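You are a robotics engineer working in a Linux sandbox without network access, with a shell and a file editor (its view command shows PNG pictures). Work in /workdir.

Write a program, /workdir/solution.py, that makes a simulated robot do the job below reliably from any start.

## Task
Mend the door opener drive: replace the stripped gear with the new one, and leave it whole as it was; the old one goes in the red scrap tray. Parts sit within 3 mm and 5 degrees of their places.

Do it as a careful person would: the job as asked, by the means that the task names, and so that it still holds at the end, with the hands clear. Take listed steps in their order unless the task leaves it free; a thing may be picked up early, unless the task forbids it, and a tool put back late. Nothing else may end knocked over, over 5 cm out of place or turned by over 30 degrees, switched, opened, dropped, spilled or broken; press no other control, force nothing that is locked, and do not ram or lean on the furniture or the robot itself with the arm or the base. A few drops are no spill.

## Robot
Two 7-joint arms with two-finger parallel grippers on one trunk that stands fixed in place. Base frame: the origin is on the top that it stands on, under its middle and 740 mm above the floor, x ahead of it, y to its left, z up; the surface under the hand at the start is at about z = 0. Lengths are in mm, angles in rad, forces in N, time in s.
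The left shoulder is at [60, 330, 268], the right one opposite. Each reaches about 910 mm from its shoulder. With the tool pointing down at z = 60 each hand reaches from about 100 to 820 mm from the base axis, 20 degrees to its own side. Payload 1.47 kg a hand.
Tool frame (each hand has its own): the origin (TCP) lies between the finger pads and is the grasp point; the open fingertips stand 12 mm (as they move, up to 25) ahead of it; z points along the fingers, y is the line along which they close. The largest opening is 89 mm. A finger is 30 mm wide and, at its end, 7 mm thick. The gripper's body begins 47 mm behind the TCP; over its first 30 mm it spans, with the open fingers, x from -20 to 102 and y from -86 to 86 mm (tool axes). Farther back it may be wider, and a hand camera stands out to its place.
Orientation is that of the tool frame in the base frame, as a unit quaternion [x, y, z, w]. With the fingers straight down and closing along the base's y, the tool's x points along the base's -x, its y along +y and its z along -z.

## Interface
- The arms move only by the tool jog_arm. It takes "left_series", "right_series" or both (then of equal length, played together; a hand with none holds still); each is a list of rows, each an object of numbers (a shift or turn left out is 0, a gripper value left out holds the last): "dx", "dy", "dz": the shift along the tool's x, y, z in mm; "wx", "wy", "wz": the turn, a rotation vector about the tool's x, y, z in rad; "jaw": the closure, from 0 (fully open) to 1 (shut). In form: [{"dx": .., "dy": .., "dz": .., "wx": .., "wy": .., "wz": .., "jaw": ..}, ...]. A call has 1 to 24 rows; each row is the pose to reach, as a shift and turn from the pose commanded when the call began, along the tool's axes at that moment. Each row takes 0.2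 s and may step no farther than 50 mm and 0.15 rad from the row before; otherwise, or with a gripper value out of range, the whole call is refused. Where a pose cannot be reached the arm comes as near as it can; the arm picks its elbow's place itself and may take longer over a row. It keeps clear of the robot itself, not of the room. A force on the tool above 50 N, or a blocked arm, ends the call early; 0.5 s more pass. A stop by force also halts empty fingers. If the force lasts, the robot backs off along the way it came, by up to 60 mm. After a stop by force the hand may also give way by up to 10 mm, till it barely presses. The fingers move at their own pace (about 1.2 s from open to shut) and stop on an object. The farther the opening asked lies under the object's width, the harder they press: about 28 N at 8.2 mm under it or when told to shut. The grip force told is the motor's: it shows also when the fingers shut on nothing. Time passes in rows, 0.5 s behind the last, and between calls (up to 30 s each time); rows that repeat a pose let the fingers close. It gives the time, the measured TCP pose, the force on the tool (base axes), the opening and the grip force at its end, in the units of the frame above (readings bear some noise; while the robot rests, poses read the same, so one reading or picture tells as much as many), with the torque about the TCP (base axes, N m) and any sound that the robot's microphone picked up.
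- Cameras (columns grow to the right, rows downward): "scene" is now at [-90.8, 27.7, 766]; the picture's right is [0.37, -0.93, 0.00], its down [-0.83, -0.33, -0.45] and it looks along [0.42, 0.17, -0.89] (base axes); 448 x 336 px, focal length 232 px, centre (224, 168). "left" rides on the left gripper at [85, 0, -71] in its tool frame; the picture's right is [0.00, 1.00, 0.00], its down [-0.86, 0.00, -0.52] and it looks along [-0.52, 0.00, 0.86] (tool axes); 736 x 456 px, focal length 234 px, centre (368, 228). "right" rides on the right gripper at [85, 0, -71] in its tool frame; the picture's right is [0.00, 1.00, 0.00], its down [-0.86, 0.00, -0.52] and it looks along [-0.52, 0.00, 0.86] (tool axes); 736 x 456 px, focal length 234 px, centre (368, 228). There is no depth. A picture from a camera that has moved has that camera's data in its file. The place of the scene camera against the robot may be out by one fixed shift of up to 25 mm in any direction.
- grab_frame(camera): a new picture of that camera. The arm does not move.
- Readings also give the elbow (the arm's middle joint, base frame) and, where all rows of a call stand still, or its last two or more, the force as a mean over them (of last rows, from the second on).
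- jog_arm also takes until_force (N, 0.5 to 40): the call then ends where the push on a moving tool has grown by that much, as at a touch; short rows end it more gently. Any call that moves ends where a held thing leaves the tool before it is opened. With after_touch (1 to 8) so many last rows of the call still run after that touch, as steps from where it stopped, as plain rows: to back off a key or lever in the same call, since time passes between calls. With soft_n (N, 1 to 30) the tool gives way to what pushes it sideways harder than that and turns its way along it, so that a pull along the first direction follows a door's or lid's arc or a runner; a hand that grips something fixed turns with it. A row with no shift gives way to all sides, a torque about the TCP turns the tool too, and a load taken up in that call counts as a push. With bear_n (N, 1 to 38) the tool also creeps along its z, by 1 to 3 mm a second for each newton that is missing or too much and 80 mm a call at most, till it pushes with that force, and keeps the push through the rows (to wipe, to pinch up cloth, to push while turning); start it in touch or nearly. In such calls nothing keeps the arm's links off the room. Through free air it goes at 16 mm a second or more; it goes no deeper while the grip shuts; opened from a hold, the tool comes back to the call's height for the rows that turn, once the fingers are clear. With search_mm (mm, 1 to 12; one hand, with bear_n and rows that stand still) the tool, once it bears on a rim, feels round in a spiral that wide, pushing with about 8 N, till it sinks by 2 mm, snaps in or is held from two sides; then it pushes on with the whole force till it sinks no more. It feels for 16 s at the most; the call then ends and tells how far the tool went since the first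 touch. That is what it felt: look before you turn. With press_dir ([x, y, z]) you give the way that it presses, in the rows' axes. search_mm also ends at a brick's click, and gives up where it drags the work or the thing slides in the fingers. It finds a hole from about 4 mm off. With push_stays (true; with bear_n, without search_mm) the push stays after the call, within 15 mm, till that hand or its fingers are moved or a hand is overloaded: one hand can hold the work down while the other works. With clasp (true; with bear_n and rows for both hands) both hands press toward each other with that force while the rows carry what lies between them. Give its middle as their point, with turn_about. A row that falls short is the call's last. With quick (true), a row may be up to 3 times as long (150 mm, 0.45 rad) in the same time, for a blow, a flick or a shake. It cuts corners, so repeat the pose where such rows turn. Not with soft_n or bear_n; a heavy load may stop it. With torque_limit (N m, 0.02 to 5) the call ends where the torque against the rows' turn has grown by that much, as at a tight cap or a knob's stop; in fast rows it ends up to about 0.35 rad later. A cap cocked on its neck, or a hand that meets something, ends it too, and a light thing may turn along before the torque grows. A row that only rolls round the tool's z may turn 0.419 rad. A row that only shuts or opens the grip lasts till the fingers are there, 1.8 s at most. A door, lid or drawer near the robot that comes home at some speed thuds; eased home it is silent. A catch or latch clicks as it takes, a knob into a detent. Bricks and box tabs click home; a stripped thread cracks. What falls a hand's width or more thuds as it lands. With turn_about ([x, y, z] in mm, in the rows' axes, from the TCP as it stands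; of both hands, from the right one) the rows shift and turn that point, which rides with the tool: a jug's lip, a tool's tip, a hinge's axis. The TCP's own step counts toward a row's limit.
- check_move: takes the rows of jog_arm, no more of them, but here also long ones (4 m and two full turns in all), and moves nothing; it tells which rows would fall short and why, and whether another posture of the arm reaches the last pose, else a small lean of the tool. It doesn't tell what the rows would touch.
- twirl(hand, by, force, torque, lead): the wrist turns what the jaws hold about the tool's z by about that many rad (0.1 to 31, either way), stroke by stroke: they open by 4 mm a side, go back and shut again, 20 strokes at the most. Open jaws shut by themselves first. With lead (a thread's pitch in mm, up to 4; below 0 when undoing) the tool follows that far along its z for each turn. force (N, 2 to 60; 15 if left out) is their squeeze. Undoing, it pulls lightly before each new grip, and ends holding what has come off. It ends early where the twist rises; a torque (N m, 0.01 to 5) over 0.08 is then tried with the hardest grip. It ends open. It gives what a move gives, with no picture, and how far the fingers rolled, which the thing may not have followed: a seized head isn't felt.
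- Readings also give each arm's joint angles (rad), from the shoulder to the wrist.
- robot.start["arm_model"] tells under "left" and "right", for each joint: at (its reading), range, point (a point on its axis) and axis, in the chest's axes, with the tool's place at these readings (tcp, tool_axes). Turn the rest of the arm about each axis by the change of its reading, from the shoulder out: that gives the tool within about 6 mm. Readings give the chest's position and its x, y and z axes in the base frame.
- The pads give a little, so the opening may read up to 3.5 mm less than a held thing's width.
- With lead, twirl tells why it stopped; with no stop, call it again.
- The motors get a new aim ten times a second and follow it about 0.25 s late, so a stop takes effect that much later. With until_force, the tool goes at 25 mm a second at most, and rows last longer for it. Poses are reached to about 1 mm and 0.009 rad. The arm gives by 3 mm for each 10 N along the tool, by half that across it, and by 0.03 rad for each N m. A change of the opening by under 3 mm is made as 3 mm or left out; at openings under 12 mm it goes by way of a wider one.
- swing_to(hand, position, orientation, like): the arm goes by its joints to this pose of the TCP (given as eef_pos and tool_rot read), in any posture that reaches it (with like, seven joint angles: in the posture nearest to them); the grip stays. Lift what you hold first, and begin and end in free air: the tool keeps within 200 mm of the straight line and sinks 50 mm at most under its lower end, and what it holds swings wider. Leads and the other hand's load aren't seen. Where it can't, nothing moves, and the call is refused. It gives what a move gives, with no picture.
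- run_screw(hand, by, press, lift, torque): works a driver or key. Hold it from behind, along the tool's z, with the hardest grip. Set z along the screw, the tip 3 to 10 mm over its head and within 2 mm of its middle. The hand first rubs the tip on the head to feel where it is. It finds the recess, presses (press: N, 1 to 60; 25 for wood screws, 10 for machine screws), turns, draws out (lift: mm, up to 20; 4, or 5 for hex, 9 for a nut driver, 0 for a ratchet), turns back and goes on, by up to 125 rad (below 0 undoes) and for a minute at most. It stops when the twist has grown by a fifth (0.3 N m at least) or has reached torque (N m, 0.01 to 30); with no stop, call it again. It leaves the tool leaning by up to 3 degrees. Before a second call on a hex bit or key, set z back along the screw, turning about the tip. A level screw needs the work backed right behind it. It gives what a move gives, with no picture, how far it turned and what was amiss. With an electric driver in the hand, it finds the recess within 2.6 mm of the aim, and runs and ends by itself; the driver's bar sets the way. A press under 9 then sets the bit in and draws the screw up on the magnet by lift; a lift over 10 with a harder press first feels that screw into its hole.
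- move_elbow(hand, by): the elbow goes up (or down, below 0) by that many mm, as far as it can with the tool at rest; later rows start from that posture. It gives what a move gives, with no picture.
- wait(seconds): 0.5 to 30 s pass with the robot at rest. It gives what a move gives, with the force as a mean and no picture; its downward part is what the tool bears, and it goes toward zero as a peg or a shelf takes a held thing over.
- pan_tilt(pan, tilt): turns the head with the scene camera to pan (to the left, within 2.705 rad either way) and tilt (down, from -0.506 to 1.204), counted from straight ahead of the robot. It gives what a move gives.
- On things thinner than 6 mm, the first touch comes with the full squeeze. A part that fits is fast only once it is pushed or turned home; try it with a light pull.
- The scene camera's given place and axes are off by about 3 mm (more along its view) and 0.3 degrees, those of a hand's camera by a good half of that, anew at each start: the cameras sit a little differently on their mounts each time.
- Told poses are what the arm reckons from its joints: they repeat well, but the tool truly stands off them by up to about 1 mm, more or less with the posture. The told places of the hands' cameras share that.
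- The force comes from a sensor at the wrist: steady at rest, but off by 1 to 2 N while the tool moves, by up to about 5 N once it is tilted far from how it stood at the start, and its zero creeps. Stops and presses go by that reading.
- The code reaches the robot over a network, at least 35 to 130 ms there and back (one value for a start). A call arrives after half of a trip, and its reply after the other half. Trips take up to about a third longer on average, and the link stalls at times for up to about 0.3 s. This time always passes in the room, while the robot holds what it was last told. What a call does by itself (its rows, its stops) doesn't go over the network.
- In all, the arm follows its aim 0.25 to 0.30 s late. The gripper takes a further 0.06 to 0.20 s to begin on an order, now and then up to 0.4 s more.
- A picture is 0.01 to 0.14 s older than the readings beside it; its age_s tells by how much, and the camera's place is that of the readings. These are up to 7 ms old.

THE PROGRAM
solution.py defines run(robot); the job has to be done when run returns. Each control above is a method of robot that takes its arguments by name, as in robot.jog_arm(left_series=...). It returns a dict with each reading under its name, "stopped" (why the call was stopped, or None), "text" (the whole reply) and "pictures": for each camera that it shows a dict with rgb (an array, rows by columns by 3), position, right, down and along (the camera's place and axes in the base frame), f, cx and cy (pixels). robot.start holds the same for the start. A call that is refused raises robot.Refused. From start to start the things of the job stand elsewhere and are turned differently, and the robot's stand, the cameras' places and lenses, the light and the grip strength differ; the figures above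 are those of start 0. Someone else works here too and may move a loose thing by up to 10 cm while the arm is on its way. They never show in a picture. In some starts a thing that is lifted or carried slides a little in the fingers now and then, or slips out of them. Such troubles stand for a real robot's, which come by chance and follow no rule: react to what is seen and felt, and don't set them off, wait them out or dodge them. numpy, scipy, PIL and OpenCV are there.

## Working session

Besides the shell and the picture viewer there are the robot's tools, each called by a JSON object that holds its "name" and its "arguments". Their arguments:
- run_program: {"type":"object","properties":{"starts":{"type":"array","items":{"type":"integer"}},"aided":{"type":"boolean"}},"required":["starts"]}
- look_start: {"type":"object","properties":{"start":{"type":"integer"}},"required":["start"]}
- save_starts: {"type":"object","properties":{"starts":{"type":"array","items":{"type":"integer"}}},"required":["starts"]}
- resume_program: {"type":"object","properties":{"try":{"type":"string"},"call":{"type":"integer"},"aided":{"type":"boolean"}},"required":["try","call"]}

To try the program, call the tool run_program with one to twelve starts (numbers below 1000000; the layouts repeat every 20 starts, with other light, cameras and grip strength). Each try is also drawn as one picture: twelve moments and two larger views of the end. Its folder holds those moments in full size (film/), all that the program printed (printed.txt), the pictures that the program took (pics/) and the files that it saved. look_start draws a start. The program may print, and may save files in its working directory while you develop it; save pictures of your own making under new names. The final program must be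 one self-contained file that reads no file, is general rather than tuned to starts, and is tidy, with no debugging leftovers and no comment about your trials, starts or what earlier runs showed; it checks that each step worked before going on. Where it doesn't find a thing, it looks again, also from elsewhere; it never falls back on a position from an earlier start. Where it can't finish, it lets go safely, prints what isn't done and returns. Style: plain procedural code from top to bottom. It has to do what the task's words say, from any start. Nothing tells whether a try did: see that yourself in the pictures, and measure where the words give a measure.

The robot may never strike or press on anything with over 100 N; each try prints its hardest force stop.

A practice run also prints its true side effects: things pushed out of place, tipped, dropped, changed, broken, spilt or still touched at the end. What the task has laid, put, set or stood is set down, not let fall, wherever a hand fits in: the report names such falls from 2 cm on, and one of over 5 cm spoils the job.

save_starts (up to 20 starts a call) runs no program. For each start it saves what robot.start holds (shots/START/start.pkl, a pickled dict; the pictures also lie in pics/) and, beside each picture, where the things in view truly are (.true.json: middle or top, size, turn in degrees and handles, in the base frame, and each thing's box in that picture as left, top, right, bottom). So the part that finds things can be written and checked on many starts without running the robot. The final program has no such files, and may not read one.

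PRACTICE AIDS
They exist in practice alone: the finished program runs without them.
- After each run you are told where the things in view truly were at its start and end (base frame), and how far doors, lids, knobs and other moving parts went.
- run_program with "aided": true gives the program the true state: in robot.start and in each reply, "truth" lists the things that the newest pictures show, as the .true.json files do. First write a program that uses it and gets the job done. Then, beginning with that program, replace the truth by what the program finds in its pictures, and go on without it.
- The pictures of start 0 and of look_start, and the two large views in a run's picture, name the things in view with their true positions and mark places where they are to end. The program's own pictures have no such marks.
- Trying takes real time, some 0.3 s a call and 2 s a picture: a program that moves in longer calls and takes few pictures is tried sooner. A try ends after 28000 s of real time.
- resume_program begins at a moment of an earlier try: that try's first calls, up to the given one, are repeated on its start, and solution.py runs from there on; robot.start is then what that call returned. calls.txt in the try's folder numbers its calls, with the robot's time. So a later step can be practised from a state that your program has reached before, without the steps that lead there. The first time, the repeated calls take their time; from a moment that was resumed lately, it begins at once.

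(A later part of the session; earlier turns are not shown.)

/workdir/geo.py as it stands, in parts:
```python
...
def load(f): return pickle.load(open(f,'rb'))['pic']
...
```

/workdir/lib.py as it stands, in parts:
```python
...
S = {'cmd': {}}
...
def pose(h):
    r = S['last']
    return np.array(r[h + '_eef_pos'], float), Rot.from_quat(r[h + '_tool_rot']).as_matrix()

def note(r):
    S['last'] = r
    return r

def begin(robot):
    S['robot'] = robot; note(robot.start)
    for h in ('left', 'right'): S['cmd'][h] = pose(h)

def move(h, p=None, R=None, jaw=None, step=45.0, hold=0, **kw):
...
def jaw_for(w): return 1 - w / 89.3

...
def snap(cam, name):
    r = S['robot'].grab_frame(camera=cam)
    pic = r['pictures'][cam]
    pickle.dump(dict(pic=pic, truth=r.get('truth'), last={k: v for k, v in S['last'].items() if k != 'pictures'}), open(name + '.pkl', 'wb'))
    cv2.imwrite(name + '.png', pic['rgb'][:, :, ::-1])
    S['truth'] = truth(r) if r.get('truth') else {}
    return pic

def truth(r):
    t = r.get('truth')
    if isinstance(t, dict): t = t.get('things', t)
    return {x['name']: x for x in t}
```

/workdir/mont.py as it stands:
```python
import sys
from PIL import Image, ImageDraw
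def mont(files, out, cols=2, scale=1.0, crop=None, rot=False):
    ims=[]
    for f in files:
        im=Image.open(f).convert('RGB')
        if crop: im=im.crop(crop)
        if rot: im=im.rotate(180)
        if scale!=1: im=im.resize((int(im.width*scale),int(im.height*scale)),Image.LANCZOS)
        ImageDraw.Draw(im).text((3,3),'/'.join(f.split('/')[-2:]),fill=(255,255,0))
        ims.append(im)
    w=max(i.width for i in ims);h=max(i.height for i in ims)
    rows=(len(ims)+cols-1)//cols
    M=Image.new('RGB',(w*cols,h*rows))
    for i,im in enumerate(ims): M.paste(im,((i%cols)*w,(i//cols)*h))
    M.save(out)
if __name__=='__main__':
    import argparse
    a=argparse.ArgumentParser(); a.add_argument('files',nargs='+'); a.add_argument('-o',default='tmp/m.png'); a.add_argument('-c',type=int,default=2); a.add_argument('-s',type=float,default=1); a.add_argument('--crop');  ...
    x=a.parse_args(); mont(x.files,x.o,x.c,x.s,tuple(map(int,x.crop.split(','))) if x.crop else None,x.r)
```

View /workdir/tmp/m.png

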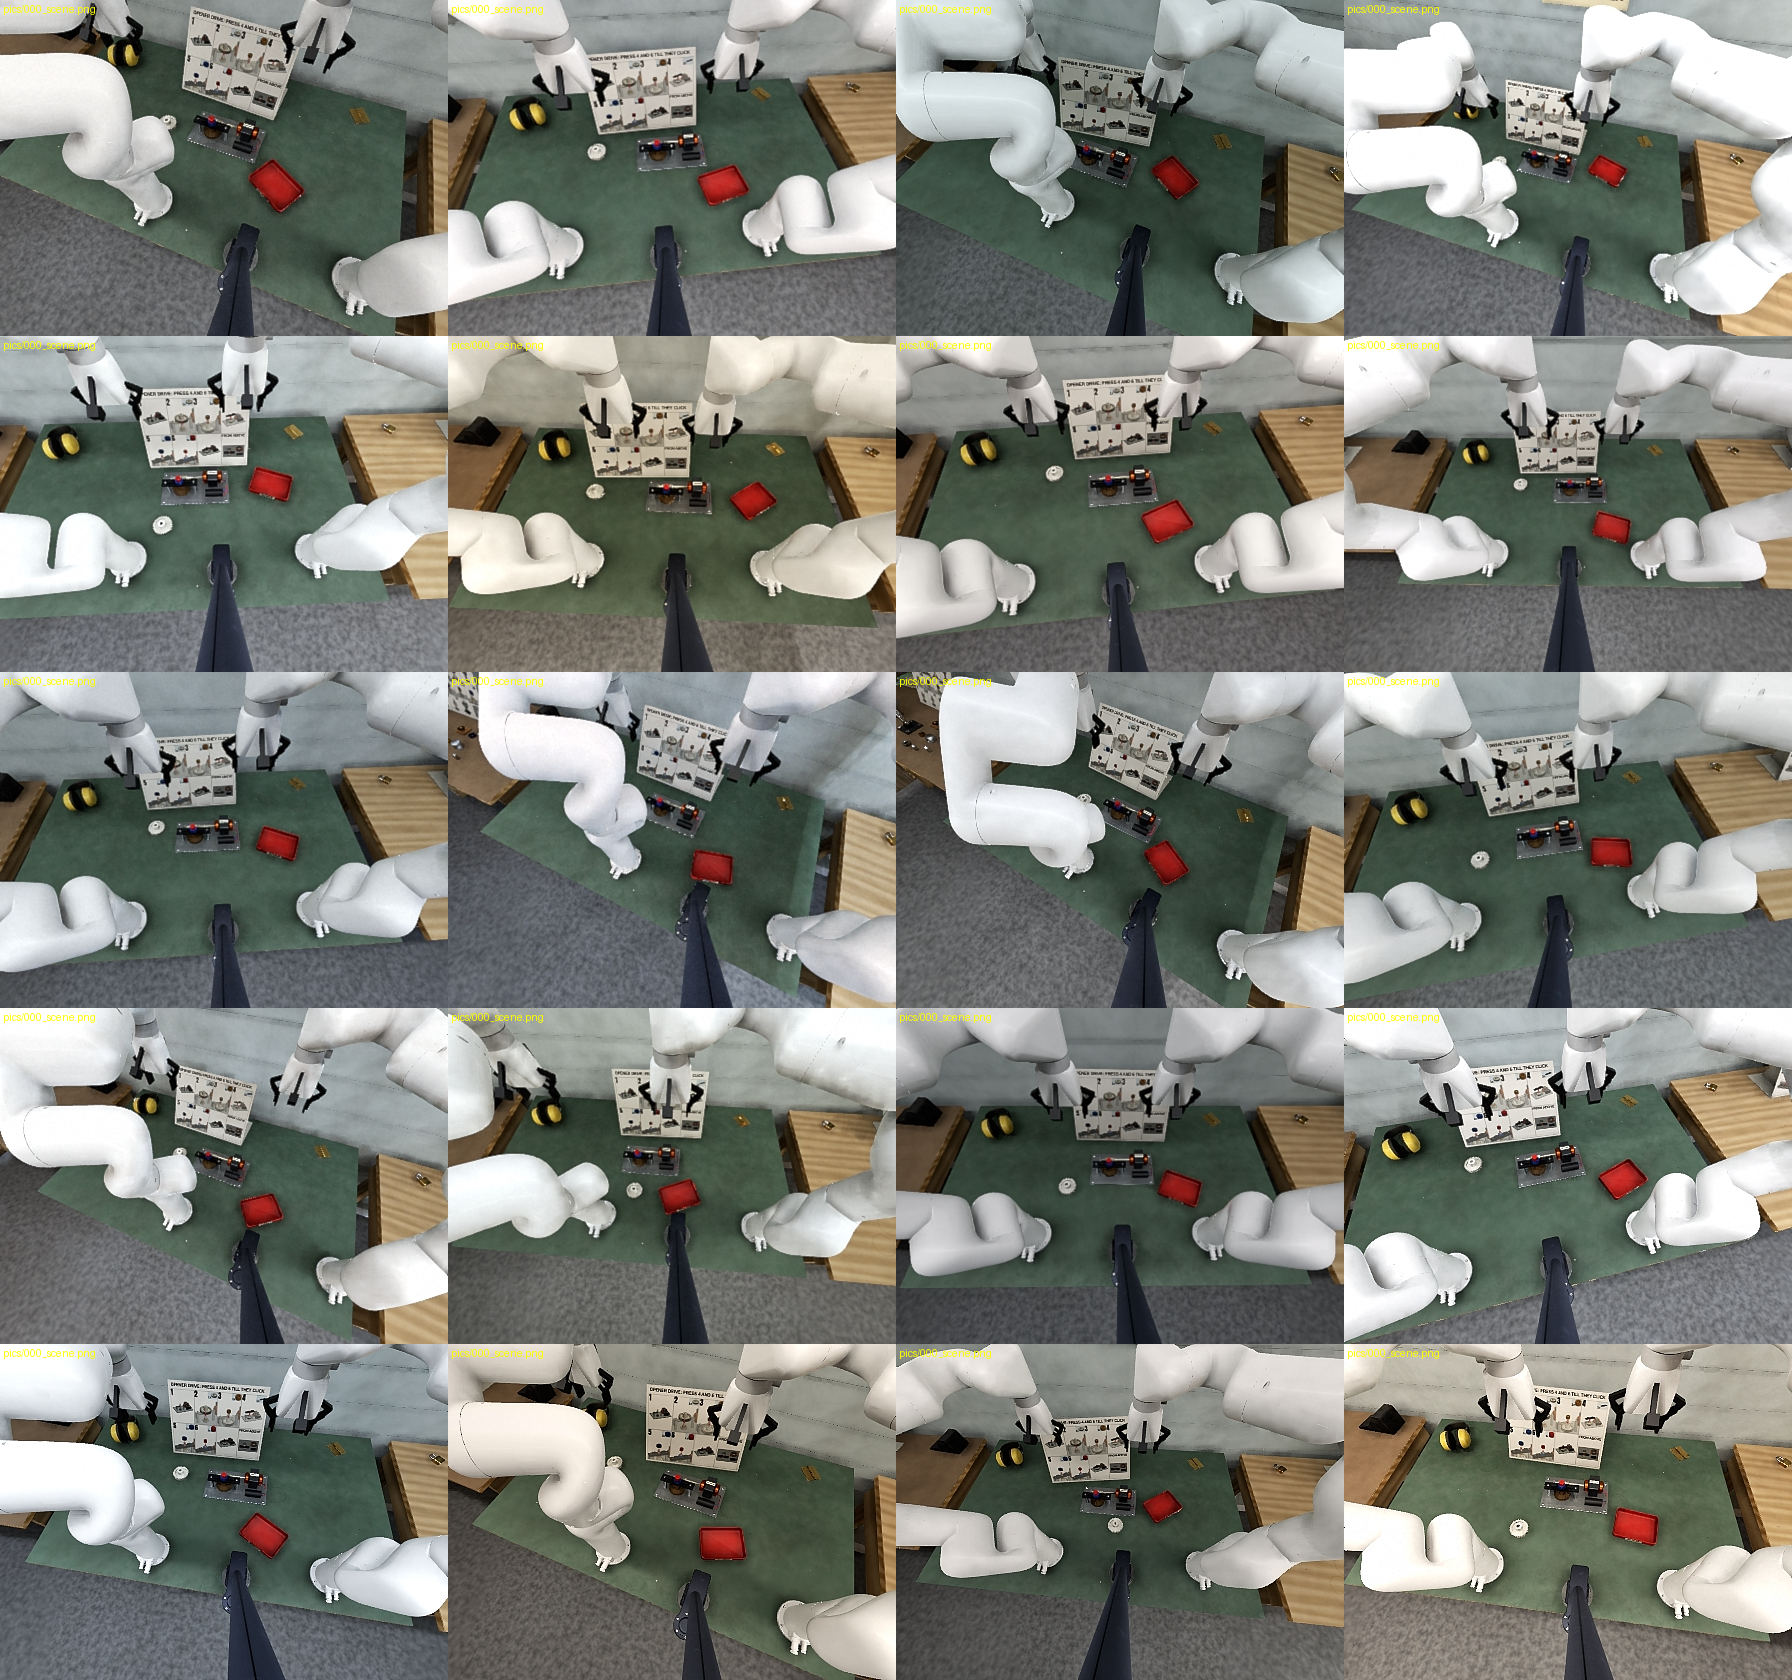

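```bash
cd /workdir
cat > kin.py <<'E'
import pickle, numpy as np
from scipy.spatial.transform import Rotation as Rot
s=pickle.load(open('/workdir/shots/0/start.pkl','rb'))
def fk(h,q,pts=False):
    m=s['arm_model'][h]; P=np.array(m['point'],float); A=np.array(m['axis'],float); tcp=np.array(m['tcp'],float); T=np.array(m['tool_axes'],float).T
    for i in range(7):
        R=Rot.from_rotvec(A[i]/np.linalg.norm(A[i])*(q[i]-m['at'][i])).as_matrix()
        P[i+1:]=(P[i+1:]-P[i])@R.T+P[i]; A[i+1:]=A[i+1:]@R.T; tcp=R@(tcp-P[i])+P[i]; T=R@T
    z=np.array([0,0,268.1])
    return (tcp+z,T,P+z) if pts else (tcp+z,T)
DOWN=np.diag([-1.,1,-1])
def ori(yaw,pitch=0): return (Rot.from_euler('z',yaw,degrees=True)*Rot.from_euler('y',-pitch,degrees=True)).as_matrix()@DOWN
def ik(h,p,R,q0,w=0.02):
    from scipy.optimize import least_squares
    rg=np.array(s['arm_model'][h]['range'])
    f=lambda q:np.r_[(fk(h,q)[0]-p),200*Rot.from_matrix(fk(h,q)[1]@R.T).as_rotvec(),w*(q-q0)]
    r=least_squares(f,np.clip(q0,rg[:,0]+.01,rg[:,1]-.01),bounds=(rg[:,0],rg[:,1]))
    return r.x,np.linalg.norm(r.fun[:6])
if __name__=='__main__':
    np.set_printoptions(suppress=True,precision=2,linewidth=200)
    print(fk('left',[-0.447,-0.649,0.279,2.349,0.168,1.422,1.321],True))
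    for p in [(330,330,320),(330,200,320),(330,100,320)]:
        q,e=ik('left',np.array(p),ori(-90),np.array([0,-0.6,0,2.3,0,1.4,1.5])); print(p,q,e,fk('left',q,True)[2][3])
    for p in [(230,-540,350),(300,-330,350),(330,-450,350)]:
        q,e=ik('right',np.array(p),ori(-90),np.array([0,-0.6,0,2.3,0,1.4,-1.5])); print(p,q,e,fk('right',q,True)[2][3])
E
python3 kin.py; grep -n "" runs/010_start16/printed.txt | head -20
```

```text
(array([359.63, 349.95, 311.19]), array([[ 0.,  1.,  0.],
       [ 1., -0.,  0.],
       [ 0.,  0., -1.]]), array([[ 60.  , 330.  , 268.1 ],
       [ 60.  , 330.  , 268.1 ],
       [-99.69, 253.43, 501.55],
       [-57.23, 257.77, 532.11],
       [285.36, 330.83, 557.83],
       [285.36, 330.83, 557.83],
       [359.29, 349.63, 460.99]]))
(330, 330, 320) [-0.02 -0.72  0.01  2.39  0.01  1.47  1.56] 4.1684137263678917e-07 [-94.4  326.47 522.67]
(330, 200, 320) [ 0.09 -0.64  0.26  2.32  0.15  1.45  1.85] 1.028075710225666e-06 [-75.59 328.73 533.19]
(330, 100, 320) [ 0.15 -0.48  0.44  2.18  0.2   1.4   2.08] 1.949713394283717e-06 [-34.29 322.22 550.42]
(230, -540, 350) [-0.16 -0.82 -0.44  2.28 -0.32  1.63 -2.06] 1.665828072603361e-06 [-122.68 -322.69  503.05]
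(300, -330, 350) [ 0.02 -0.81 -0.01  2.35 -0.01  1.6  -1.56] 5.185668916880228e-07 [-115.81 -334.17  508.31]
(330, -450, 350) [-0.07 -0.64 -0.23  2.24 -0.14  1.53 -1.83] 1.0121380487786026e-06 [ -74.64 -332.34  533.61]
1:down [379.8 100.5 115.3] e [-0.2  0.5 -0.2] F [-0.5, 0.5, 0.5] w 38.9  
2:over [269.8   9.7 134.7] e [-0.2 -0.3  0.2] F [0.0, 0.4, 0.3] w 20.8  
3:touch [269.7  10.2  25.9] e [-0.3  0.2  0. ] F [-0.3, 0.4, 0.5] w 20.8 TOUCH 
4:down [379.7 100.1 101.3] e [-0.3  0.1 -0.2] F [0.2, 0.4, 0.5] w 48.1  
5:over [269.1 -40.3 135.1] e [-0.9 -0.3  0.6] F [-0.1, 0.4, 0.2] w 29.7  
6:touch [269.6 -40.1  51.5] e [-0.4 -0.1  0. ] F [-0.2, 0.6, 0.4] w 29.7 TOUCH 
7:down [380.   99.9  91.7] e [ 0.  -0.1  0.2] F [-0.1, -0.1, 0.3] w 47.5  
8:over [214.5  40.6 134.2] e [-0.5  0.6 -0.3] F [0.2, 0.3, -0.4] w 30.0  
9:touch [214.7  40.   51.6] e [-0.3  0.   0. ] F [-0.3, 0.3, 0.6] w 30.0 TOUCH 
10:down [379.9  99.9  78.9] e [-0.1 -0.1  0.4] F [0.1, 0.2, 0.6] w 40.5  
11:over [269.4  60.5 134.6] e [-0.6  0.5  0.1] F [0.3, 0.2, 0.1] w 22.7  
12:touch [269.5  60.4  26. ] e [-0.5  0.4  0. ] F [-0.2, 0.1, 0.3] w 22.7 TOUCH 
13:down [379.6  99.9  64.7] e [-0.4 -0.1  0.7] F [-0.2, -0.4, 0.8] w 44.0  
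14:over [179.1 -87.9 150.4] e [0.1 0.1 0.4] F [0.1, 0.4, -0.3] w 25.9  
15:touch [179.6 -88.   46.9] e [0.6 0.  0. ] F [0.0, 0.1, 1.4] w 25.9 TOUCH 
16:rim [426.2 308.7  37.2] e [ 0.2 -0.3  0. ] F [0.3, -0.2, 1.2] w 44.0 TOUCH 
17:top [379.6  99.7 129.8] e [-0.4 -0.3 -0.2] F [0.3, 0.1, 0.2] w 25.7  
18:search [379.8  98.8  60.7] e [0. 0. 0.] F [0.3, 0.5, 1.2] w 25.7 stopped in row 3 (left hand): it sank and bears again, or is held from two sides; the commanded pose is now the measured one {'the left tool went since the first touch': [-0.8, -0.6, -0.3]}
```

```bash
cd /workdir; python3 mont.py runs/010_start16/{p3_f,p3_g,p3_d,n1,n2,n3}.png runs/010_start13/{p0_f,p0_g,p1_f,p1_g,p2_f,p3_f}.png -o tmp/m.png -c 4 -s 1.5 --crop 228,100,508,370
```

```text
(no output)
```

View /workdir/tmp/m.png

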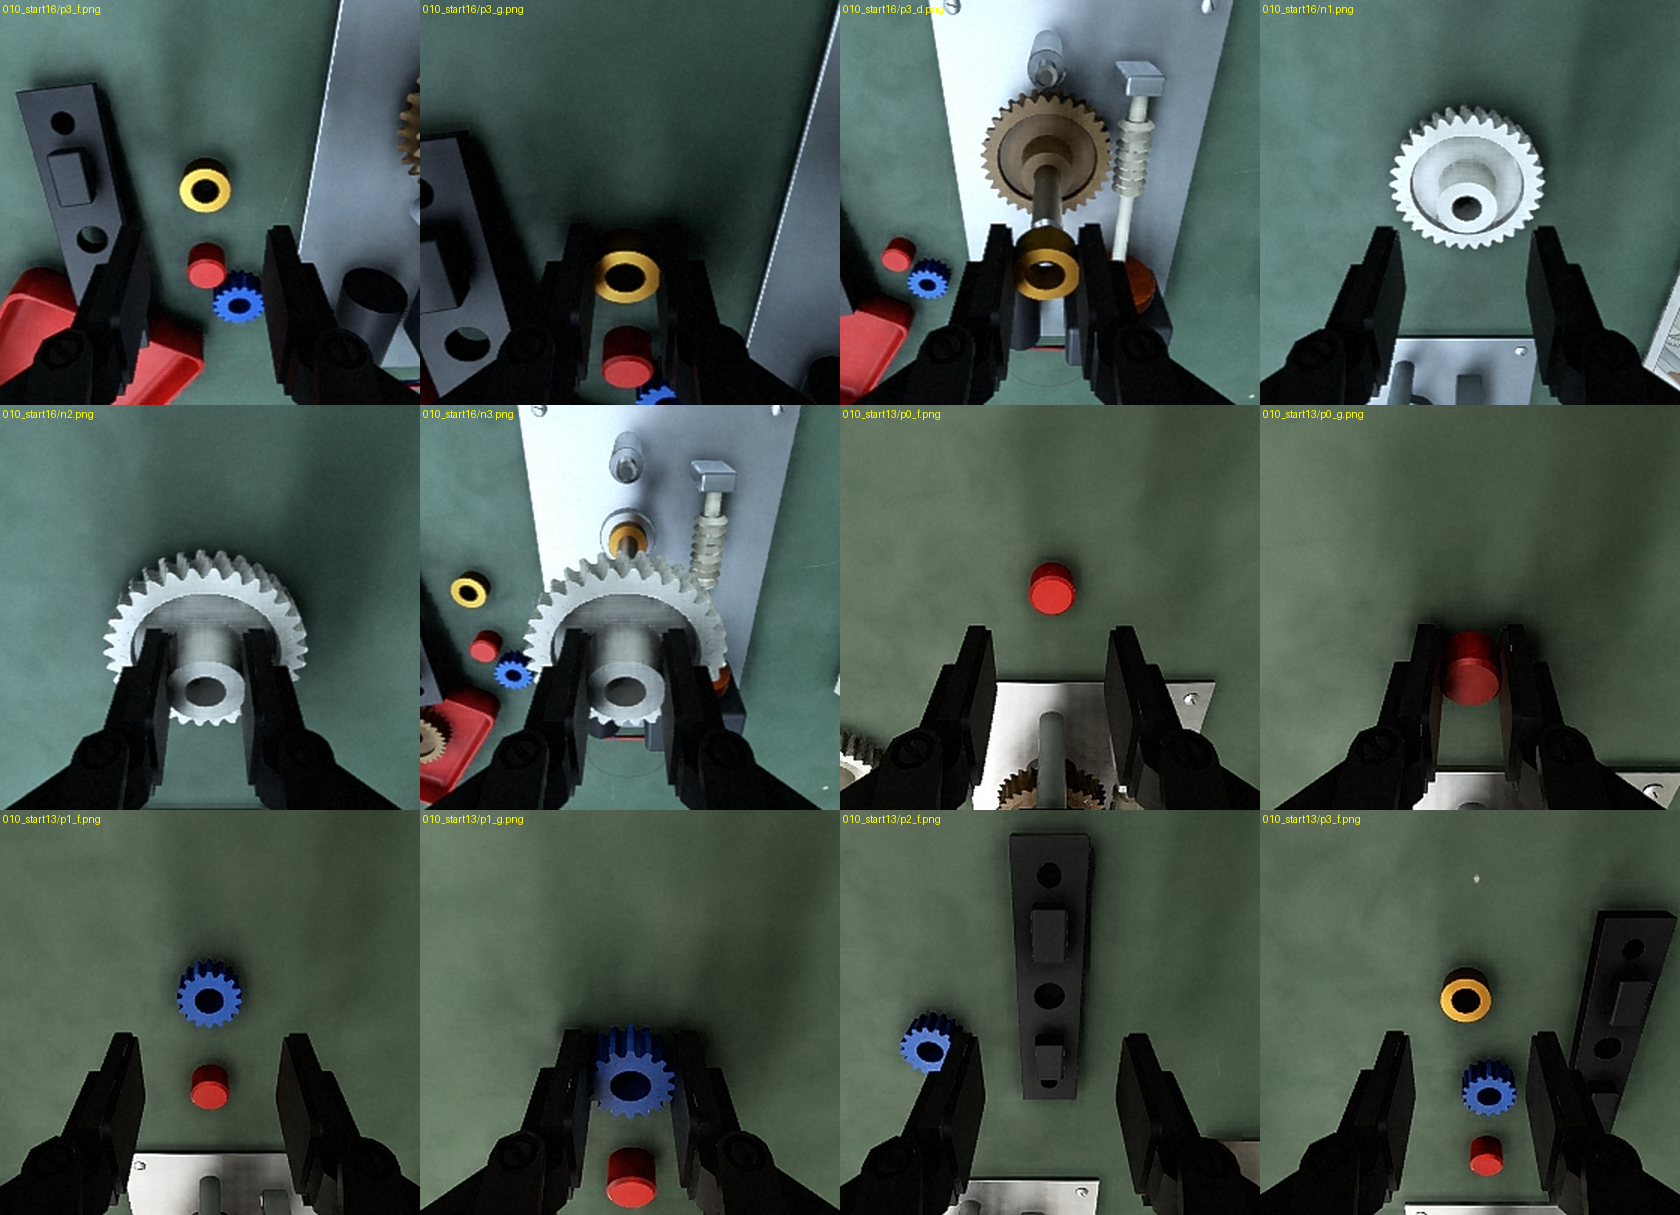

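```bash
cd /workdir
cat > e9.py <<'E'
def run(robot):
    begin(robot)
    T = truth(robot.start)
    Z = lambda z: np.array([0, 0, z])
    R = ori(-90); quat = [float(v) for v in Rot.from_matrix(R).as_quat()]
    for h, p, like in (('right', [270, -480, 350], [-0.1, -0.75, -0.3, 2.25, -0.2, 1.55, -1.9]), ('left', [330, 500, 320], [-0.2, -0.6, -0.3, 2.3, -0.15, 1.45, 1.15])):
        q = pose(h)[0]
        move(h, [min(q[0], 340), q[1], max(q[2], 350)])
        try:
            r = note(robot.swing_to(hand=h, position=p, orientation=quat, like=like))
            print(h, r['t'], r['stopped'], r[h + '_eef_pos'], r[h + '_joint angles'], np.round(Rot.from_matrix(R.T @ pose(h)[1]).as_rotvec(), 3))
        except robot.Refused as e:
            print('REFUSED', e)
        S['cmd'][h] = pose(h)
    h = 'left'
    for i, (x, y) in enumerate([(330, 500), (330, 280), (310, 60), (280, -160)]):
        r = move(h, [x, y, 320], R); snap(h, 'o%d' % i)
        T.update(S['truth'])
    print(r['t'], r['left_eef_pos'], r['left_joint angles'], r['left_elbow'])
    c = np.array(T['red shaft cap']['centre']) * [1, 1, 0]
    move(h, c + Z(320)); move(h, c + Z(160), jaw=jaw_for(45), hold=2, step=30); snap(h, 'd0')
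    ng = np.array(T['new gear']['centre']) * [1, 1, 0]
    if np.hypot(ng[0] - 60, ng[1] - 330) > 230:
        move(h, ng + Z(160)); snap(h, 'n0')
        r = move(h, ng + Z(85), step=20); snap(h, 'n1')
        move(h, ng + Z(160))
    t = np.array(T['red scrap tray']['centre']) * [1, 1, 0]
    r = move(h, t + Z(160)); snap(h, 't0')
    print(t, r['left_eef_pos'], r['left_joint angles'], r['stopped'])
    if np.linalg.norm(np.array(r['left_eef_pos']) - t - Z(160)) > 3: print(r['text'][:600], [k for k in r if 'short' in k])
E
cat lib.py e9.py > solution.py
```

```text
(no output)
```

{"name": "run_program", "arguments": {"starts": [21,22,24,25,26,29,33,35,37,38,39,31], "aided": true}}

```text
start 21: the program ran to its end; ended at 28 s after 22 calls; force stops 0; side effects: none; picture: runs/011_start21/film.png
truly, at the start (base frame, mm): new gear middle [423.0, 243.0, 15.0], turned -30.0 degrees; blue limit pinion middle [380.0, 0.0, 82.0], turned -90.0 degrees; bearing bridge middle [380.0, 0.0, 75.0], turned -90.0 degrees; red shaft cap middle [380.0, 0.0, 97.0], turned -90.0 degrees; stripped gear middle [380.0, 0.0, 37.0], turned -90.0 degrees; scrap tray top [227.0, -231.0, 4.0], turned -76.0 degrees; red scrap tray middle [227.0, -231.0, 13.0], turned -76.0 degrees; leaflet middle [617.0, 37.0, 133.0], turned -88.0 degrees
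truly, at the end (base frame, mm): new gear middle [423.0, 243.0, 15.0], turned -30.0 degrees; bearing bridge middle [380.0, 0.0, 75.0], turned -90.0 degrees; stripped gear middle [380.0, 0.0, 37.0], turned -90.0 degrees; scrap tray top [227.0, -231.0, 4.0], turned -76.0 degrees; red scrap tray middle [227.0, -231.0, 13.0], turned -76.0 degrees
right 2.9 None [269.6, -479.8, 350.4] [-0.098, -0.808, -0.316, 2.309, -0.225, 1.611, -1.902] [-0. -0. -0.]
left 8.5 None [330.3, 500.0, 319.9] [-0.18, -0.574, -0.288, 2.276, -0.154, 1.424, 1.169] [ 0. -0.  0.]
15.2 [280.5, -159.9, 318.5] [0.326, 0.346, 1.011, 1.51, -0.293, 1.456, 2.916] [165.0, 248.0, 533.9]
[ 227. -231.    0.] [227.6, -231.0, 158.4] [0.787, 0.525, 0.609, 1.635, -0.332, 1.089, 3.061] None

start 22: the program ran to its end; ended at 30 s after 22 calls; force stops 0; side effects: none; picture: runs/011_start22/film.png
truly, at the start (base frame, mm): new gear middle [306.0, 555.0, 15.0], turned -43.0 degrees; blue limit pinion middle [280.0, 300.0, 82.0], turned -90.0 degrees; bearing bridge middle [280.0, 300.0, 75.0], turned -90.0 degrees; red shaft cap middle [280.0, 300.0, 97.0], turned -90.0 degrees; stripped gear middle [280.0, 300.0, 37.0], turned -90.0 degrees; scrap tray top [330.0, -58.0, 4.0], turned -124.0 degrees; leaflet middle [511.0, 302.0, 133.0], turned -83.0 degrees; red scrap tray middle [330.0, -58.0, 13.0], turned -124.0 degrees; hinge middle [597.0, -232.0, 4.0], turned -60.0 degrees
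truly, at the end (base frame, mm): new gear middle [306.0, 555.0, 15.0], turned -43.0 degrees; bearing bridge middle [280.0, 300.0, 75.0], turned -90.0 degrees; stripped gear middle [280.0, 300.0, 37.0], turned -90.0 degrees; scrap tray top [330.0, -58.0, 4.0], turned -124.0 degrees; red scrap tray middle [330.0, -58.0, 13.0], turned -124.0 degrees; hinge middle [597.0, -232.0, 4.0], turned -60.0 degrees; leaflet middle [511.0, 302.0, 133.0], turned -83.0 degrees
right 4.2 None [271.0, -479.7, 351.0] [-0.101, -0.801, -0.312, 2.306, -0.222, 1.609, -1.902] [-0. -0.  0.]
left 7.5 None [330.5, 500.3, 319.7] [-0.173, -0.572, -0.293, 2.274, -0.157, 1.426, 1.171] [ 0. -0.  0.]
14.4 [281.4, -159.7, 317.3] [0.3, 0.349, 1.038, 1.522, -0.304, 1.447, 2.925] [165.9, 249.9, 534.1]
[330. -58.   0.] [331.6, -56.9, 158.3] [0.255, 0.126, 0.723, 2.138, -0.11, 0.916, 2.615] None

start 24: the program ran to its end; ended at 21 s after 17 calls; force stops 0; side effects: none; picture: runs/011_start24/film.png
truly, at the start (base frame, mm): new gear middle [181.0, 217.0, 15.0], turned 52.0 degrees; blue limit pinion middle [330.0, 150.0, 82.0], turned -90.0 degrees; bearing bridge middle [330.0, 150.0, 75.0], turned -90.0 degrees; red shaft cap middle [330.0, 150.0, 97.0], turned -90.0 degrees; stripped gear middle [330.0, 150.0, 37.0], turned -90.0 degrees; scrap tray top [343.0, -215.0, 4.0], turned -111.0 degrees; leaflet middle [548.0, 83.0, 133.0], turned -90.0 degrees; ear defenders middle [600.0, 700.0, 41.0], turned -70.0 degrees; red scrap tray middle [343.0, -215.0, 13.0], turned -111.0 degrees
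truly, at the end (base frame, mm): new gear middle [181.0, 217.0, 15.0], turned 52.0 degrees; bearing bridge middle [330.0, 150.0, 75.0], turned -90.0 degrees; red shaft cap middle [330.0, 150.0, 97.0], turned -90.0 degrees; stripped gear middle [330.0, 150.0, 37.0], turned -90.0 degrees; scrap tray top [343.0, -215.0, 4.0], turned -111.0 degrees; red scrap tray middle [343.0, -215.0, 13.0], turned -111.0 degrees; leaflet middle [548.0, 83.0, 133.0], turned -90.0 degrees; hinge middle [647.0, -382.0, 4.0], turned -60.0 degrees
right 3.1 None [269.1, -480.8, 350.1] [-0.091, -0.808, -0.323, 2.309, -0.232, 1.613, -1.899] [-0. -0. -0.]
left 6.1 None [329.5, 499.1, 319.8] [-0.175, -0.578, -0.284, 2.278, -0.161, 1.426, 1.178] [0. 0. 0.]
13.2 [281.2, -159.2, 322.7] [0.311, 0.328, 1.018, 1.52, -0.284, 1.445, 2.911] [160.9, 251.1, 536.0]
[ 343. -215.    0.] [343.4, -215.4, 162.2] [0.543, 0.674, 0.756, 1.471, -0.485, 1.182, 2.944] None

start 25: the program ran to its end; ended at 32 s after 22 calls; force stops 0; side effects: none; picture: runs/011_start25/film.png
truly, at the start (base frame, mm): new gear middle [351.0, 359.0, 15.0], turned -125.0 degrees; blue limit pinion middle [330.0, 50.0, 82.0], turned -90.0 degrees; bearing bridge middle [330.0, 50.0, 75.0], turned -90.0 degrees; red shaft cap middle [330.0, 50.0, 97.0], turned -90.0 degrees; stripped gear middle [330.0, 50.0, 37.0], turned -90.0 degrees; scrap tray top [335.0, -312.0, 4.0], turned -56.0 degrees; leaflet middle [536.0, 170.0, 133.0], turned -87.0 degrees; red scrap tray middle [335.0, -312.0, 13.0], turned -56.0 degrees
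truly, at the end (base frame, mm): bearing bridge middle [330.0, 50.0, 75.0], turned -90.0 degrees; stripped gear middle [330.0, 50.0, 37.0], turned -90.0 degrees; scrap tray top [335.0, -312.0, 4.0], turned -56.0 degrees; red scrap tray middle [335.0, -312.0, 13.0], turned -56.0 degrees; hinge middle [647.0, -482.0, 4.0], turned -60.0 degrees
right 2.8 None [269.2, -480.2, 349.4] [-0.098, -0.805, -0.318, 2.309, -0.227, 1.613, -1.902] [ 0.  0. -0.]
left 8.5 None [330.3, 499.5, 319.6] [-0.183, -0.579, -0.283, 2.281, -0.155, 1.419, 1.173] [-0.  0.  0.]
15.7 [279.1, -159.4, 322.6] [0.319, 0.332, 1.011, 1.513, -0.276, 1.45, 2.908] [162.1, 249.9, 536.1]
[ 335. -312.    0.] [335.8, -311.2, 164.7] [0.918, 1.054, 0.665, 0.733, -0.564, 1.482, 2.915] None
t: 32.3
left_eef_pos: [335.8, -311.2, 164.7]
left_tool_rot: [0.707, 0.707, -0.002, -0.002]
left_wrist_force: [0.1, 0.3, 0.1]
left_torque: [-0.06, 0.02, 0.0]
left_grip_width: 44.8
left_finger_force: 0.0
left_joint angles: [0.918, 1.054, 0.665, 0.733, -0.564, 1.482, 2.915]
left_elbow: [201.0, 92.0, 376.9]
right_eef_pos: [270.4, -480.3, 350.5]
right_tool_rot: [0.707, 0.707, 0.001, -0.001]
right_wrist_force: [0.0, 0.2, 0.1]
right_torque: [-0.03, 0.01, 0.0]
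right_grip_width: 88.8
right_finger_force: 0.0
right_joint angles: [-0.096, -0.801, -0.318, 2.304, -0.225, 1.613, -1.901]
right_elbow: [-117.0, []

start 26: the program ran to its end; ended at 30 s after 22 calls; force stops 0; side effects: none; picture: runs/011_start26/film.png
truly, at the start (base frame, mm): new gear middle [489.0, 219.0, 15.0], turned -77.0 degrees; blue limit pinion middle [380.0, 0.0, 82.0], turned -90.0 degrees; bearing bridge middle [380.0, 0.0, 75.0], turned -90.0 degrees; red shaft cap middle [380.0, 0.0, 97.0], turned -90.0 degrees; stripped gear middle [380.0, 0.0, 37.0], turned -90.0 degrees; scrap tray top [228.0, -202.0, 4.0], turned -70.0 degrees; red scrap tray middle [228.0, -202.0, 13.0], turned -70.0 degrees; leaflet middle [656.0, -75.0, 133.0], turned -90.0 degrees
truly, at the end (base frame, mm): new gear middle [489.0, 219.0, 15.0], turned -77.0 degrees; bearing bridge middle [380.0, 0.0, 75.0], turned -90.0 degrees; stripped gear middle [380.0, 0.0, 37.0], turned -90.0 degrees; scrap tray top [228.0, -202.0, 4.0], turned -70.0 degrees; red scrap tray middle [228.0, -202.0, 13.0], turned -70.0 degrees; leaflet middle [656.0, -75.0, 133.0], turned -90.0 degrees
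right 3.0 None [269.8, -479.5, 349.8] [-0.098, -0.805, -0.318, 2.307, -0.223, 1.613, -1.901] [-0.  0.  0.]
left 8.6 None [329.8, 499.9, 320.0] [-0.195, -0.576, -0.276, 2.278, -0.147, 1.421, 1.162] [-0. -0.  0.]
15.3 [281.7, -159.7, 319.2] [0.312, 0.351, 1.026, 1.508, -0.297, 1.457, 2.92] [166.3, 247.9, 533.9]
[ 228. -202.    0.] [229.7, -201.0, 159.7] [0.637, 0.457, 0.728, 1.766, -0.337, 1.054, 3.056] None

start 29: the program ran to its end; ended at 28 s after 22 calls; force stops 0; side effects: none; picture: runs/011_start29/film.png
truly, at the start (base frame, mm): new gear middle [303.0, 529.0, 15.0], turned -7.0 degrees; blue limit pinion middle [330.0, 300.0, 82.0], turned -90.0 degrees; bearing bridge middle [330.0, 300.0, 75.0], turned -90.0 degrees; red shaft cap middle [330.0, 300.0, 97.0], turned -90.0 degrees; stripped gear middle [330.0, 300.0, 37.0], turned -90.0 degrees; scrap tray top [177.0, -9.0, 4.0], turned -76.0 degrees; leaflet middle [595.0, 320.0, 133.0], turned -92.0 degrees; red scrap tray middle [177.0, -9.0, 13.0], turned -76.0 degrees; hinge middle [647.0, -232.0, 4.0], turned -60.0 degrees
truly, at the end (base frame, mm): new gear middle [303.0, 529.0, 15.0], turned -7.0 degrees; bearing bridge middle [330.0, 300.0, 75.0], turned -90.0 degrees; scrap tray top [177.0, -9.0, 4.0], turned -76.0 degrees; red scrap tray middle [177.0, -9.0, 13.0], turned -76.0 degrees
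right 3.7 None [271.0, -479.5, 350.0] [-0.099, -0.805, -0.311, 2.309, -0.225, 1.607, -1.901] [-0. -0.  0.]
left 6.8 None [330.1, 500.2, 319.9] [-0.171, -0.576, -0.291, 2.276, -0.162, 1.424, 1.176] [0. 0. 0.]
13.5 [280.1, -160.3, 321.5] [0.298, 0.349, 1.047, 1.511, -0.304, 1.454, 2.925] [166.1, 249.9, 534.0]
[177.  -9.   0.] [177.3, -8.9, 160.1] [0.129, -0.571, 1.049, 2.506, 0.576, 1.03, 2.347] None

start 33: the program ran to its end; ended at 21 s after 17 calls; force stops 0; side effects: none; picture: runs/011_start33/film.png
truly, at the start (base frame, mm): new gear middle [182.0, 203.0, 15.0], turned 171.0 degrees; blue limit pinion middle [330.0, 200.0, 82.0], turned -90.0 degrees; bearing bridge middle [330.0, 200.0, 75.0], turned -90.0 degrees; red shaft cap middle [330.0, 200.0, 97.0], turned -90.0 degrees; stripped gear middle [330.0, 200.0, 37.0], turned -90.0 degrees; scrap tray top [169.0, 1.0, 4.0], turned -67.0 degrees; leaflet middle [589.0, 119.0, 133.0], turned -88.0 degrees; red scrap tray middle [169.0, 1.0, 13.0], turned -67.0 degrees; ear defenders middle [600.0, 750.0, 41.0], turned -70.0 degrees
truly, at the end (base frame, mm): new gear middle [182.0, 203.0, 15.0], turned 171.0 degrees; bearing bridge middle [330.0, 200.0, 75.0], turned -90.0 degrees; stripped gear middle [330.0, 200.0, 37.0], turned -90.0 degrees; scrap tray top [169.0, 1.0, 4.0], turned -67.0 degrees; red scrap tray middle [169.0, 1.0, 13.0], turned -67.0 degrees; leaflet middle [589.0, 119.0, 133.0], turned -88.0 degrees
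right 3.1 None [269.3, -480.5, 350.0] [-0.099, -0.803, -0.316, 2.306, -0.225, 1.613, -1.902] [-0.  0.  0.]
left 6.2 None [329.6, 500.3, 320.1] [-0.175, -0.578, -0.29, 2.278, -0.157, 1.424, 1.173] [-0. -0.  0.]
13.3 [282.0, -160.0, 320.4] [0.333, 0.339, 0.997, 1.51, -0.284, 1.452, 2.911] [163.0, 248.0, 534.9]
[169.   1.   0.] [169.0, 0.4, 160.1] [0.262, -0.548, 0.944, 2.546, 0.524, 1.009, 2.402] None

start 35: the program ran to its end; ended at 32 s after 22 calls; force stops 0; side effects: none; picture: runs/011_start35/film.png
truly, at the start (base frame, mm): new gear middle [469.0, 255.0, 15.0], turned -111.0 degrees; blue limit pinion middle [380.0, 0.0, 82.0], turned -90.0 degrees; bearing bridge middle [380.0, 0.0, 75.0], turned -90.0 degrees; red shaft cap middle [380.0, 0.0, 97.0], turned -90.0 degrees; stripped gear middle [380.0, 0.0, 37.0], turned -90.0 degrees; scrap tray top [261.0, -323.0, 4.0], turned -71.0 degrees; red scrap tray middle [261.0, -323.0, 13.0], turned -71.0 degrees; leaflet middle [654.0, 72.0, 133.0], turned -93.0 degrees
truly, at the end (base frame, mm): bearing bridge middle [380.0, 0.0, 75.0], turned -90.0 degrees; stripped gear middle [380.0, 0.0, 37.0], turned -90.0 degrees; scrap tray top [261.0, -323.0, 4.0], turned -71.0 degrees; red scrap tray middle [261.0, -323.0, 13.0], turned -71.0 degrees
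right 3.4 None [270.0, -479.4, 349.7] [-0.101, -0.803, -0.312, 2.309, -0.225, 1.613, -1.897] [0. 0. 0.]
left 8.9 None [330.1, 499.8, 320.2] [-0.195, -0.572, -0.276, 2.274, -0.145, 1.424, 1.162] [-0.   -0.01  0.  ]
15.7 [280.5, -159.1, 316.6] [0.312, 0.349, 1.025, 1.517, -0.295, 1.452, 2.92] [166.0, 248.9, 534.0]
[ 261. -323.    0.] [261.7, -321.7, 156.6] [0.96, 0.953, 0.644, 0.948, -0.522, 1.386, 3.051] None
t: 31.7
left_eef_pos: [261.7, -321.7, 156.6]
left_tool_rot: [0.707, 0.707, 0.002, -0.002]
left_wrist_force: [0.1, 0.0, -0.2]
left_torque: [-0.01, 0.02, 0.0]
left_grip_width: 44.8
left_finger_force: 0.0
left_joint angles: [0.96, 0.953, 0.644, 0.948, -0.522, 1.386, 3.051]
left_elbow: [185.0, 96.0, 404.2]
right_eef_pos: [270.2, -480.3, 349.7]
right_tool_rot: [0.708, 0.706, -0.001, -0.001]
right_wrist_force: [-0.1, 0.1, 0.2]
right_torque: [-0.02, -0.01, 0.0]
right_grip_width: 88.9
right_finger_force: 0.0
right_joint angles: [-0.098, -0.801, -0.316, 2.306, -0.227, 1.613, -1.899]
right_elbow: [-116. []

start 37: the program ran to its end; ended at 29 s after 22 calls; force stops 0; side effects: none; picture: runs/011_start37/film.png
truly, at the start (base frame, mm): new gear middle [415.0, 517.0, 15.0], turned 76.0 degrees; blue limit pinion middle [380.0, 200.0, 82.0], turned -90.0 degrees; bearing bridge middle [380.0, 200.0, 75.0], turned -90.0 degrees; red shaft cap middle [380.0, 200.0, 97.0], turned -90.0 degrees; stripped gear middle [380.0, 200.0, 37.0], turned -90.0 degrees; scrap tray top [220.0, -37.0, 4.0], turned -69.0 degrees; leaflet middle [625.0, 211.0, 133.0], turned -78.0 degrees; red scrap tray middle [220.0, -37.0, 13.0], turned -69.0 degrees
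truly, at the end (base frame, mm): bearing bridge middle [380.0, 200.0, 75.0], turned -90.0 degrees; stripped gear middle [380.0, 200.0, 37.0], turned -90.0 degrees; scrap tray top [220.0, -37.0, 4.0], turned -69.0 degrees; red scrap tray middle [220.0, -37.0, 13.0], turned -69.0 degrees
right 4.1 None [270.3, -480.6, 350.2] [-0.115, -0.799, -0.309, 2.307, -0.216, 1.607, -1.913] [-0.  0.  0.]
left 7.3 None [329.7, 500.0, 319.4] [-0.168, -0.576, -0.297, 2.276, -0.159, 1.424, 1.178] [ 0. -0. -0.]
14.2 [278.4, -160.1, 319.1] [0.328, 0.339, 1.007, 1.515, -0.284, 1.452, 2.913] [162.9, 248.1, 534.8]
[220. -37.   0.] [219.5, -35.5, 158.9] [0.007, -0.325, 1.114, 2.395, 0.363, 0.93, 2.445] None

start 38: the program ran to its end; ended at 30 s after 22 calls; force stops 0; side effects: none; picture: runs/011_start38/film.png
truly, at the start (base frame, mm): new gear middle [214.0, 49.0, 15.0], turned 126.0 degrees; blue limit pinion middle [330.0, 150.0, 82.0], turned -90.0 degrees; bearing bridge middle [330.0, 150.0, 75.0], turned -90.0 degrees; red shaft cap middle [330.0, 150.0, 97.0], turned -90.0 degrees; stripped gear middle [330.0, 150.0, 37.0], turned -90.0 degrees; scrap tray top [333.0, -171.0, 4.0], turned -55.0 degrees; leaflet middle [559.0, 222.0, 133.0], turned -81.0 degrees; red scrap tray middle [333.0, -171.0, 13.0], turned -55.0 degrees
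truly, at the end (base frame, mm): new gear middle [214.0, 49.0, 15.0], turned 126.0 degrees; bearing bridge middle [330.0, 150.0, 75.0], turned -90.0 degrees; stripped gear middle [330.0, 150.0, 37.0], turned -90.0 degrees; scrap tray top [333.0, -171.0, 4.0], turned -55.0 degrees; red scrap tray middle [333.0, -171.0, 13.0], turned -55.0 degrees; hinge middle [647.0, -382.0, 4.0], turned -60.0 degrees
right 3.6 None [270.1, -480.2, 349.7] [-0.094, -0.799, -0.319, 2.304, -0.227, 1.614, -1.901] [ 0.  0. -0.]
left 9.4 None [330.3, 500.1, 319.8] [-0.169, -0.576, -0.295, 2.276, -0.159, 1.424, 1.175] [ 0. -0.  0.]
16.9 [280.9, -159.7, 317.8] [0.3, 0.347, 1.04, 1.52, -0.302, 1.447, 2.923] [165.9, 250.1, 533.9]
[ 333. -171.    0.] [333.6, -170.3, 159.0] [0.333, 0.583, 0.911, 1.695, -0.503, 1.122, 2.964] None

start 39: the program ran to its end; ended at 24 s after 17 calls; force stops 0; side effects: none; picture: runs/011_start39/film.png
truly, at the start (base frame, mm): new gear middle [213.0, 244.0, 15.0], turned 102.0 degrees; blue limit pinion middle [380.0, 100.0, 82.0], turned -90.0 degrees; bearing bridge middle [380.0, 100.0, 75.0], turned -90.0 degrees; red shaft cap middle [380.0, 100.0, 97.0], turned -90.0 degrees; stripped gear middle [380.0, 100.0, 37.0], turned -90.0 degrees; scrap tray top [273.0, -198.0, 4.0], turned -99.0 degrees; leaflet middle [649.0, 159.0, 133.0], turned -93.0 degrees; red scrap tray middle [273.0, -198.0, 13.0], turned -99.0 degrees
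truly, at the end (base frame, mm): new gear middle [213.0, 244.0, 15.0], turned 102.0 degrees; bearing bridge middle [380.0, 100.0, 75.0], turned -90.0 degrees; stripped gear middle [380.0, 100.0, 37.0], turned -90.0 degrees; scrap tray top [273.0, -198.0, 4.0], turned -99.0 degrees; red scrap tray middle [273.0, -198.0, 13.0], turned -99.0 degrees
right 3.6 None [270.6, -479.7, 349.6] [-0.098, -0.805, -0.316, 2.309, -0.223, 1.609, -1.901] [-0. -0.  0.]
left 9.3 None [330.3, 499.6, 319.7] [-0.168, -0.579, -0.293, 2.278, -0.161, 1.422, 1.18] [-0.  0.  0.]
16.0 [279.9, -159.5, 322.1] [0.302, 0.347, 1.042, 1.51, -0.3, 1.457, 2.923] [165.1, 249.8, 534.8]
[ 273. -198.    0.] [272.4, -198.2, 161.0] [0.504, 0.538, 0.831, 1.703, -0.435, 1.1, 3.039] None

start 31: the program ran to its end; ended at 31 s after 22 calls; force stops 0; side effects: none; picture: runs/011_start31/film.png
truly, at the start (base frame, mm): new gear middle [287.0, 279.0, 15.0], turned 67.0 degrees; blue limit pinion middle [330.0, 50.0, 82.0], turned -90.0 degrees; bearing bridge middle [330.0, 50.0, 75.0], turned -90.0 degrees; red shaft cap middle [330.0, 50.0, 97.0], turned -90.0 degrees; stripped gear middle [330.0, 50.0, 37.0], turned -90.0 degrees; scrap tray top [235.0, -246.0, 4.0], turned -102.0 degrees; leaflet middle [607.0, 45.0, 133.0], turned -88.0 degrees; red scrap tray middle [235.0, -246.0, 13.0], turned -102.0 degrees
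truly, at the end (base frame, mm): new gear middle [287.0, 279.0, 15.0], turned 67.0 degrees; bearing bridge middle [330.0, 50.0, 75.0], turned -90.0 degrees; red shaft cap middle [330.0, 50.0, 97.0], turned -90.0 degrees; stripped gear middle [330.0, 50.0, 37.0], turned -90.0 degrees; scrap tray top [235.0, -246.0, 4.0], turned -102.0 degrees; red scrap tray middle [235.0, -246.0, 13.0], turned -102.0 degrees
right 3.2 None [269.9, -480.5, 349.8] [-0.103, -0.801, -0.314, 2.306, -0.222, 1.613, -1.902] [0. 0. 0.]
left 9.4 None [329.6, 500.4, 319.7] [-0.19, -0.578, -0.281, 2.279, -0.15, 1.421, 1.166] [-0. -0.  0.]
16.9 [280.7, -160.1, 319.6] [0.304, 0.351, 1.035, 1.513, -0.295, 1.452, 2.92] [166.3, 249.1, 534.1]
[ 235. -246.    0.] [235.0, -245.9, 159.9] [0.806, 0.586, 0.611, 1.543, -0.358, 1.129, 3.063] None
```

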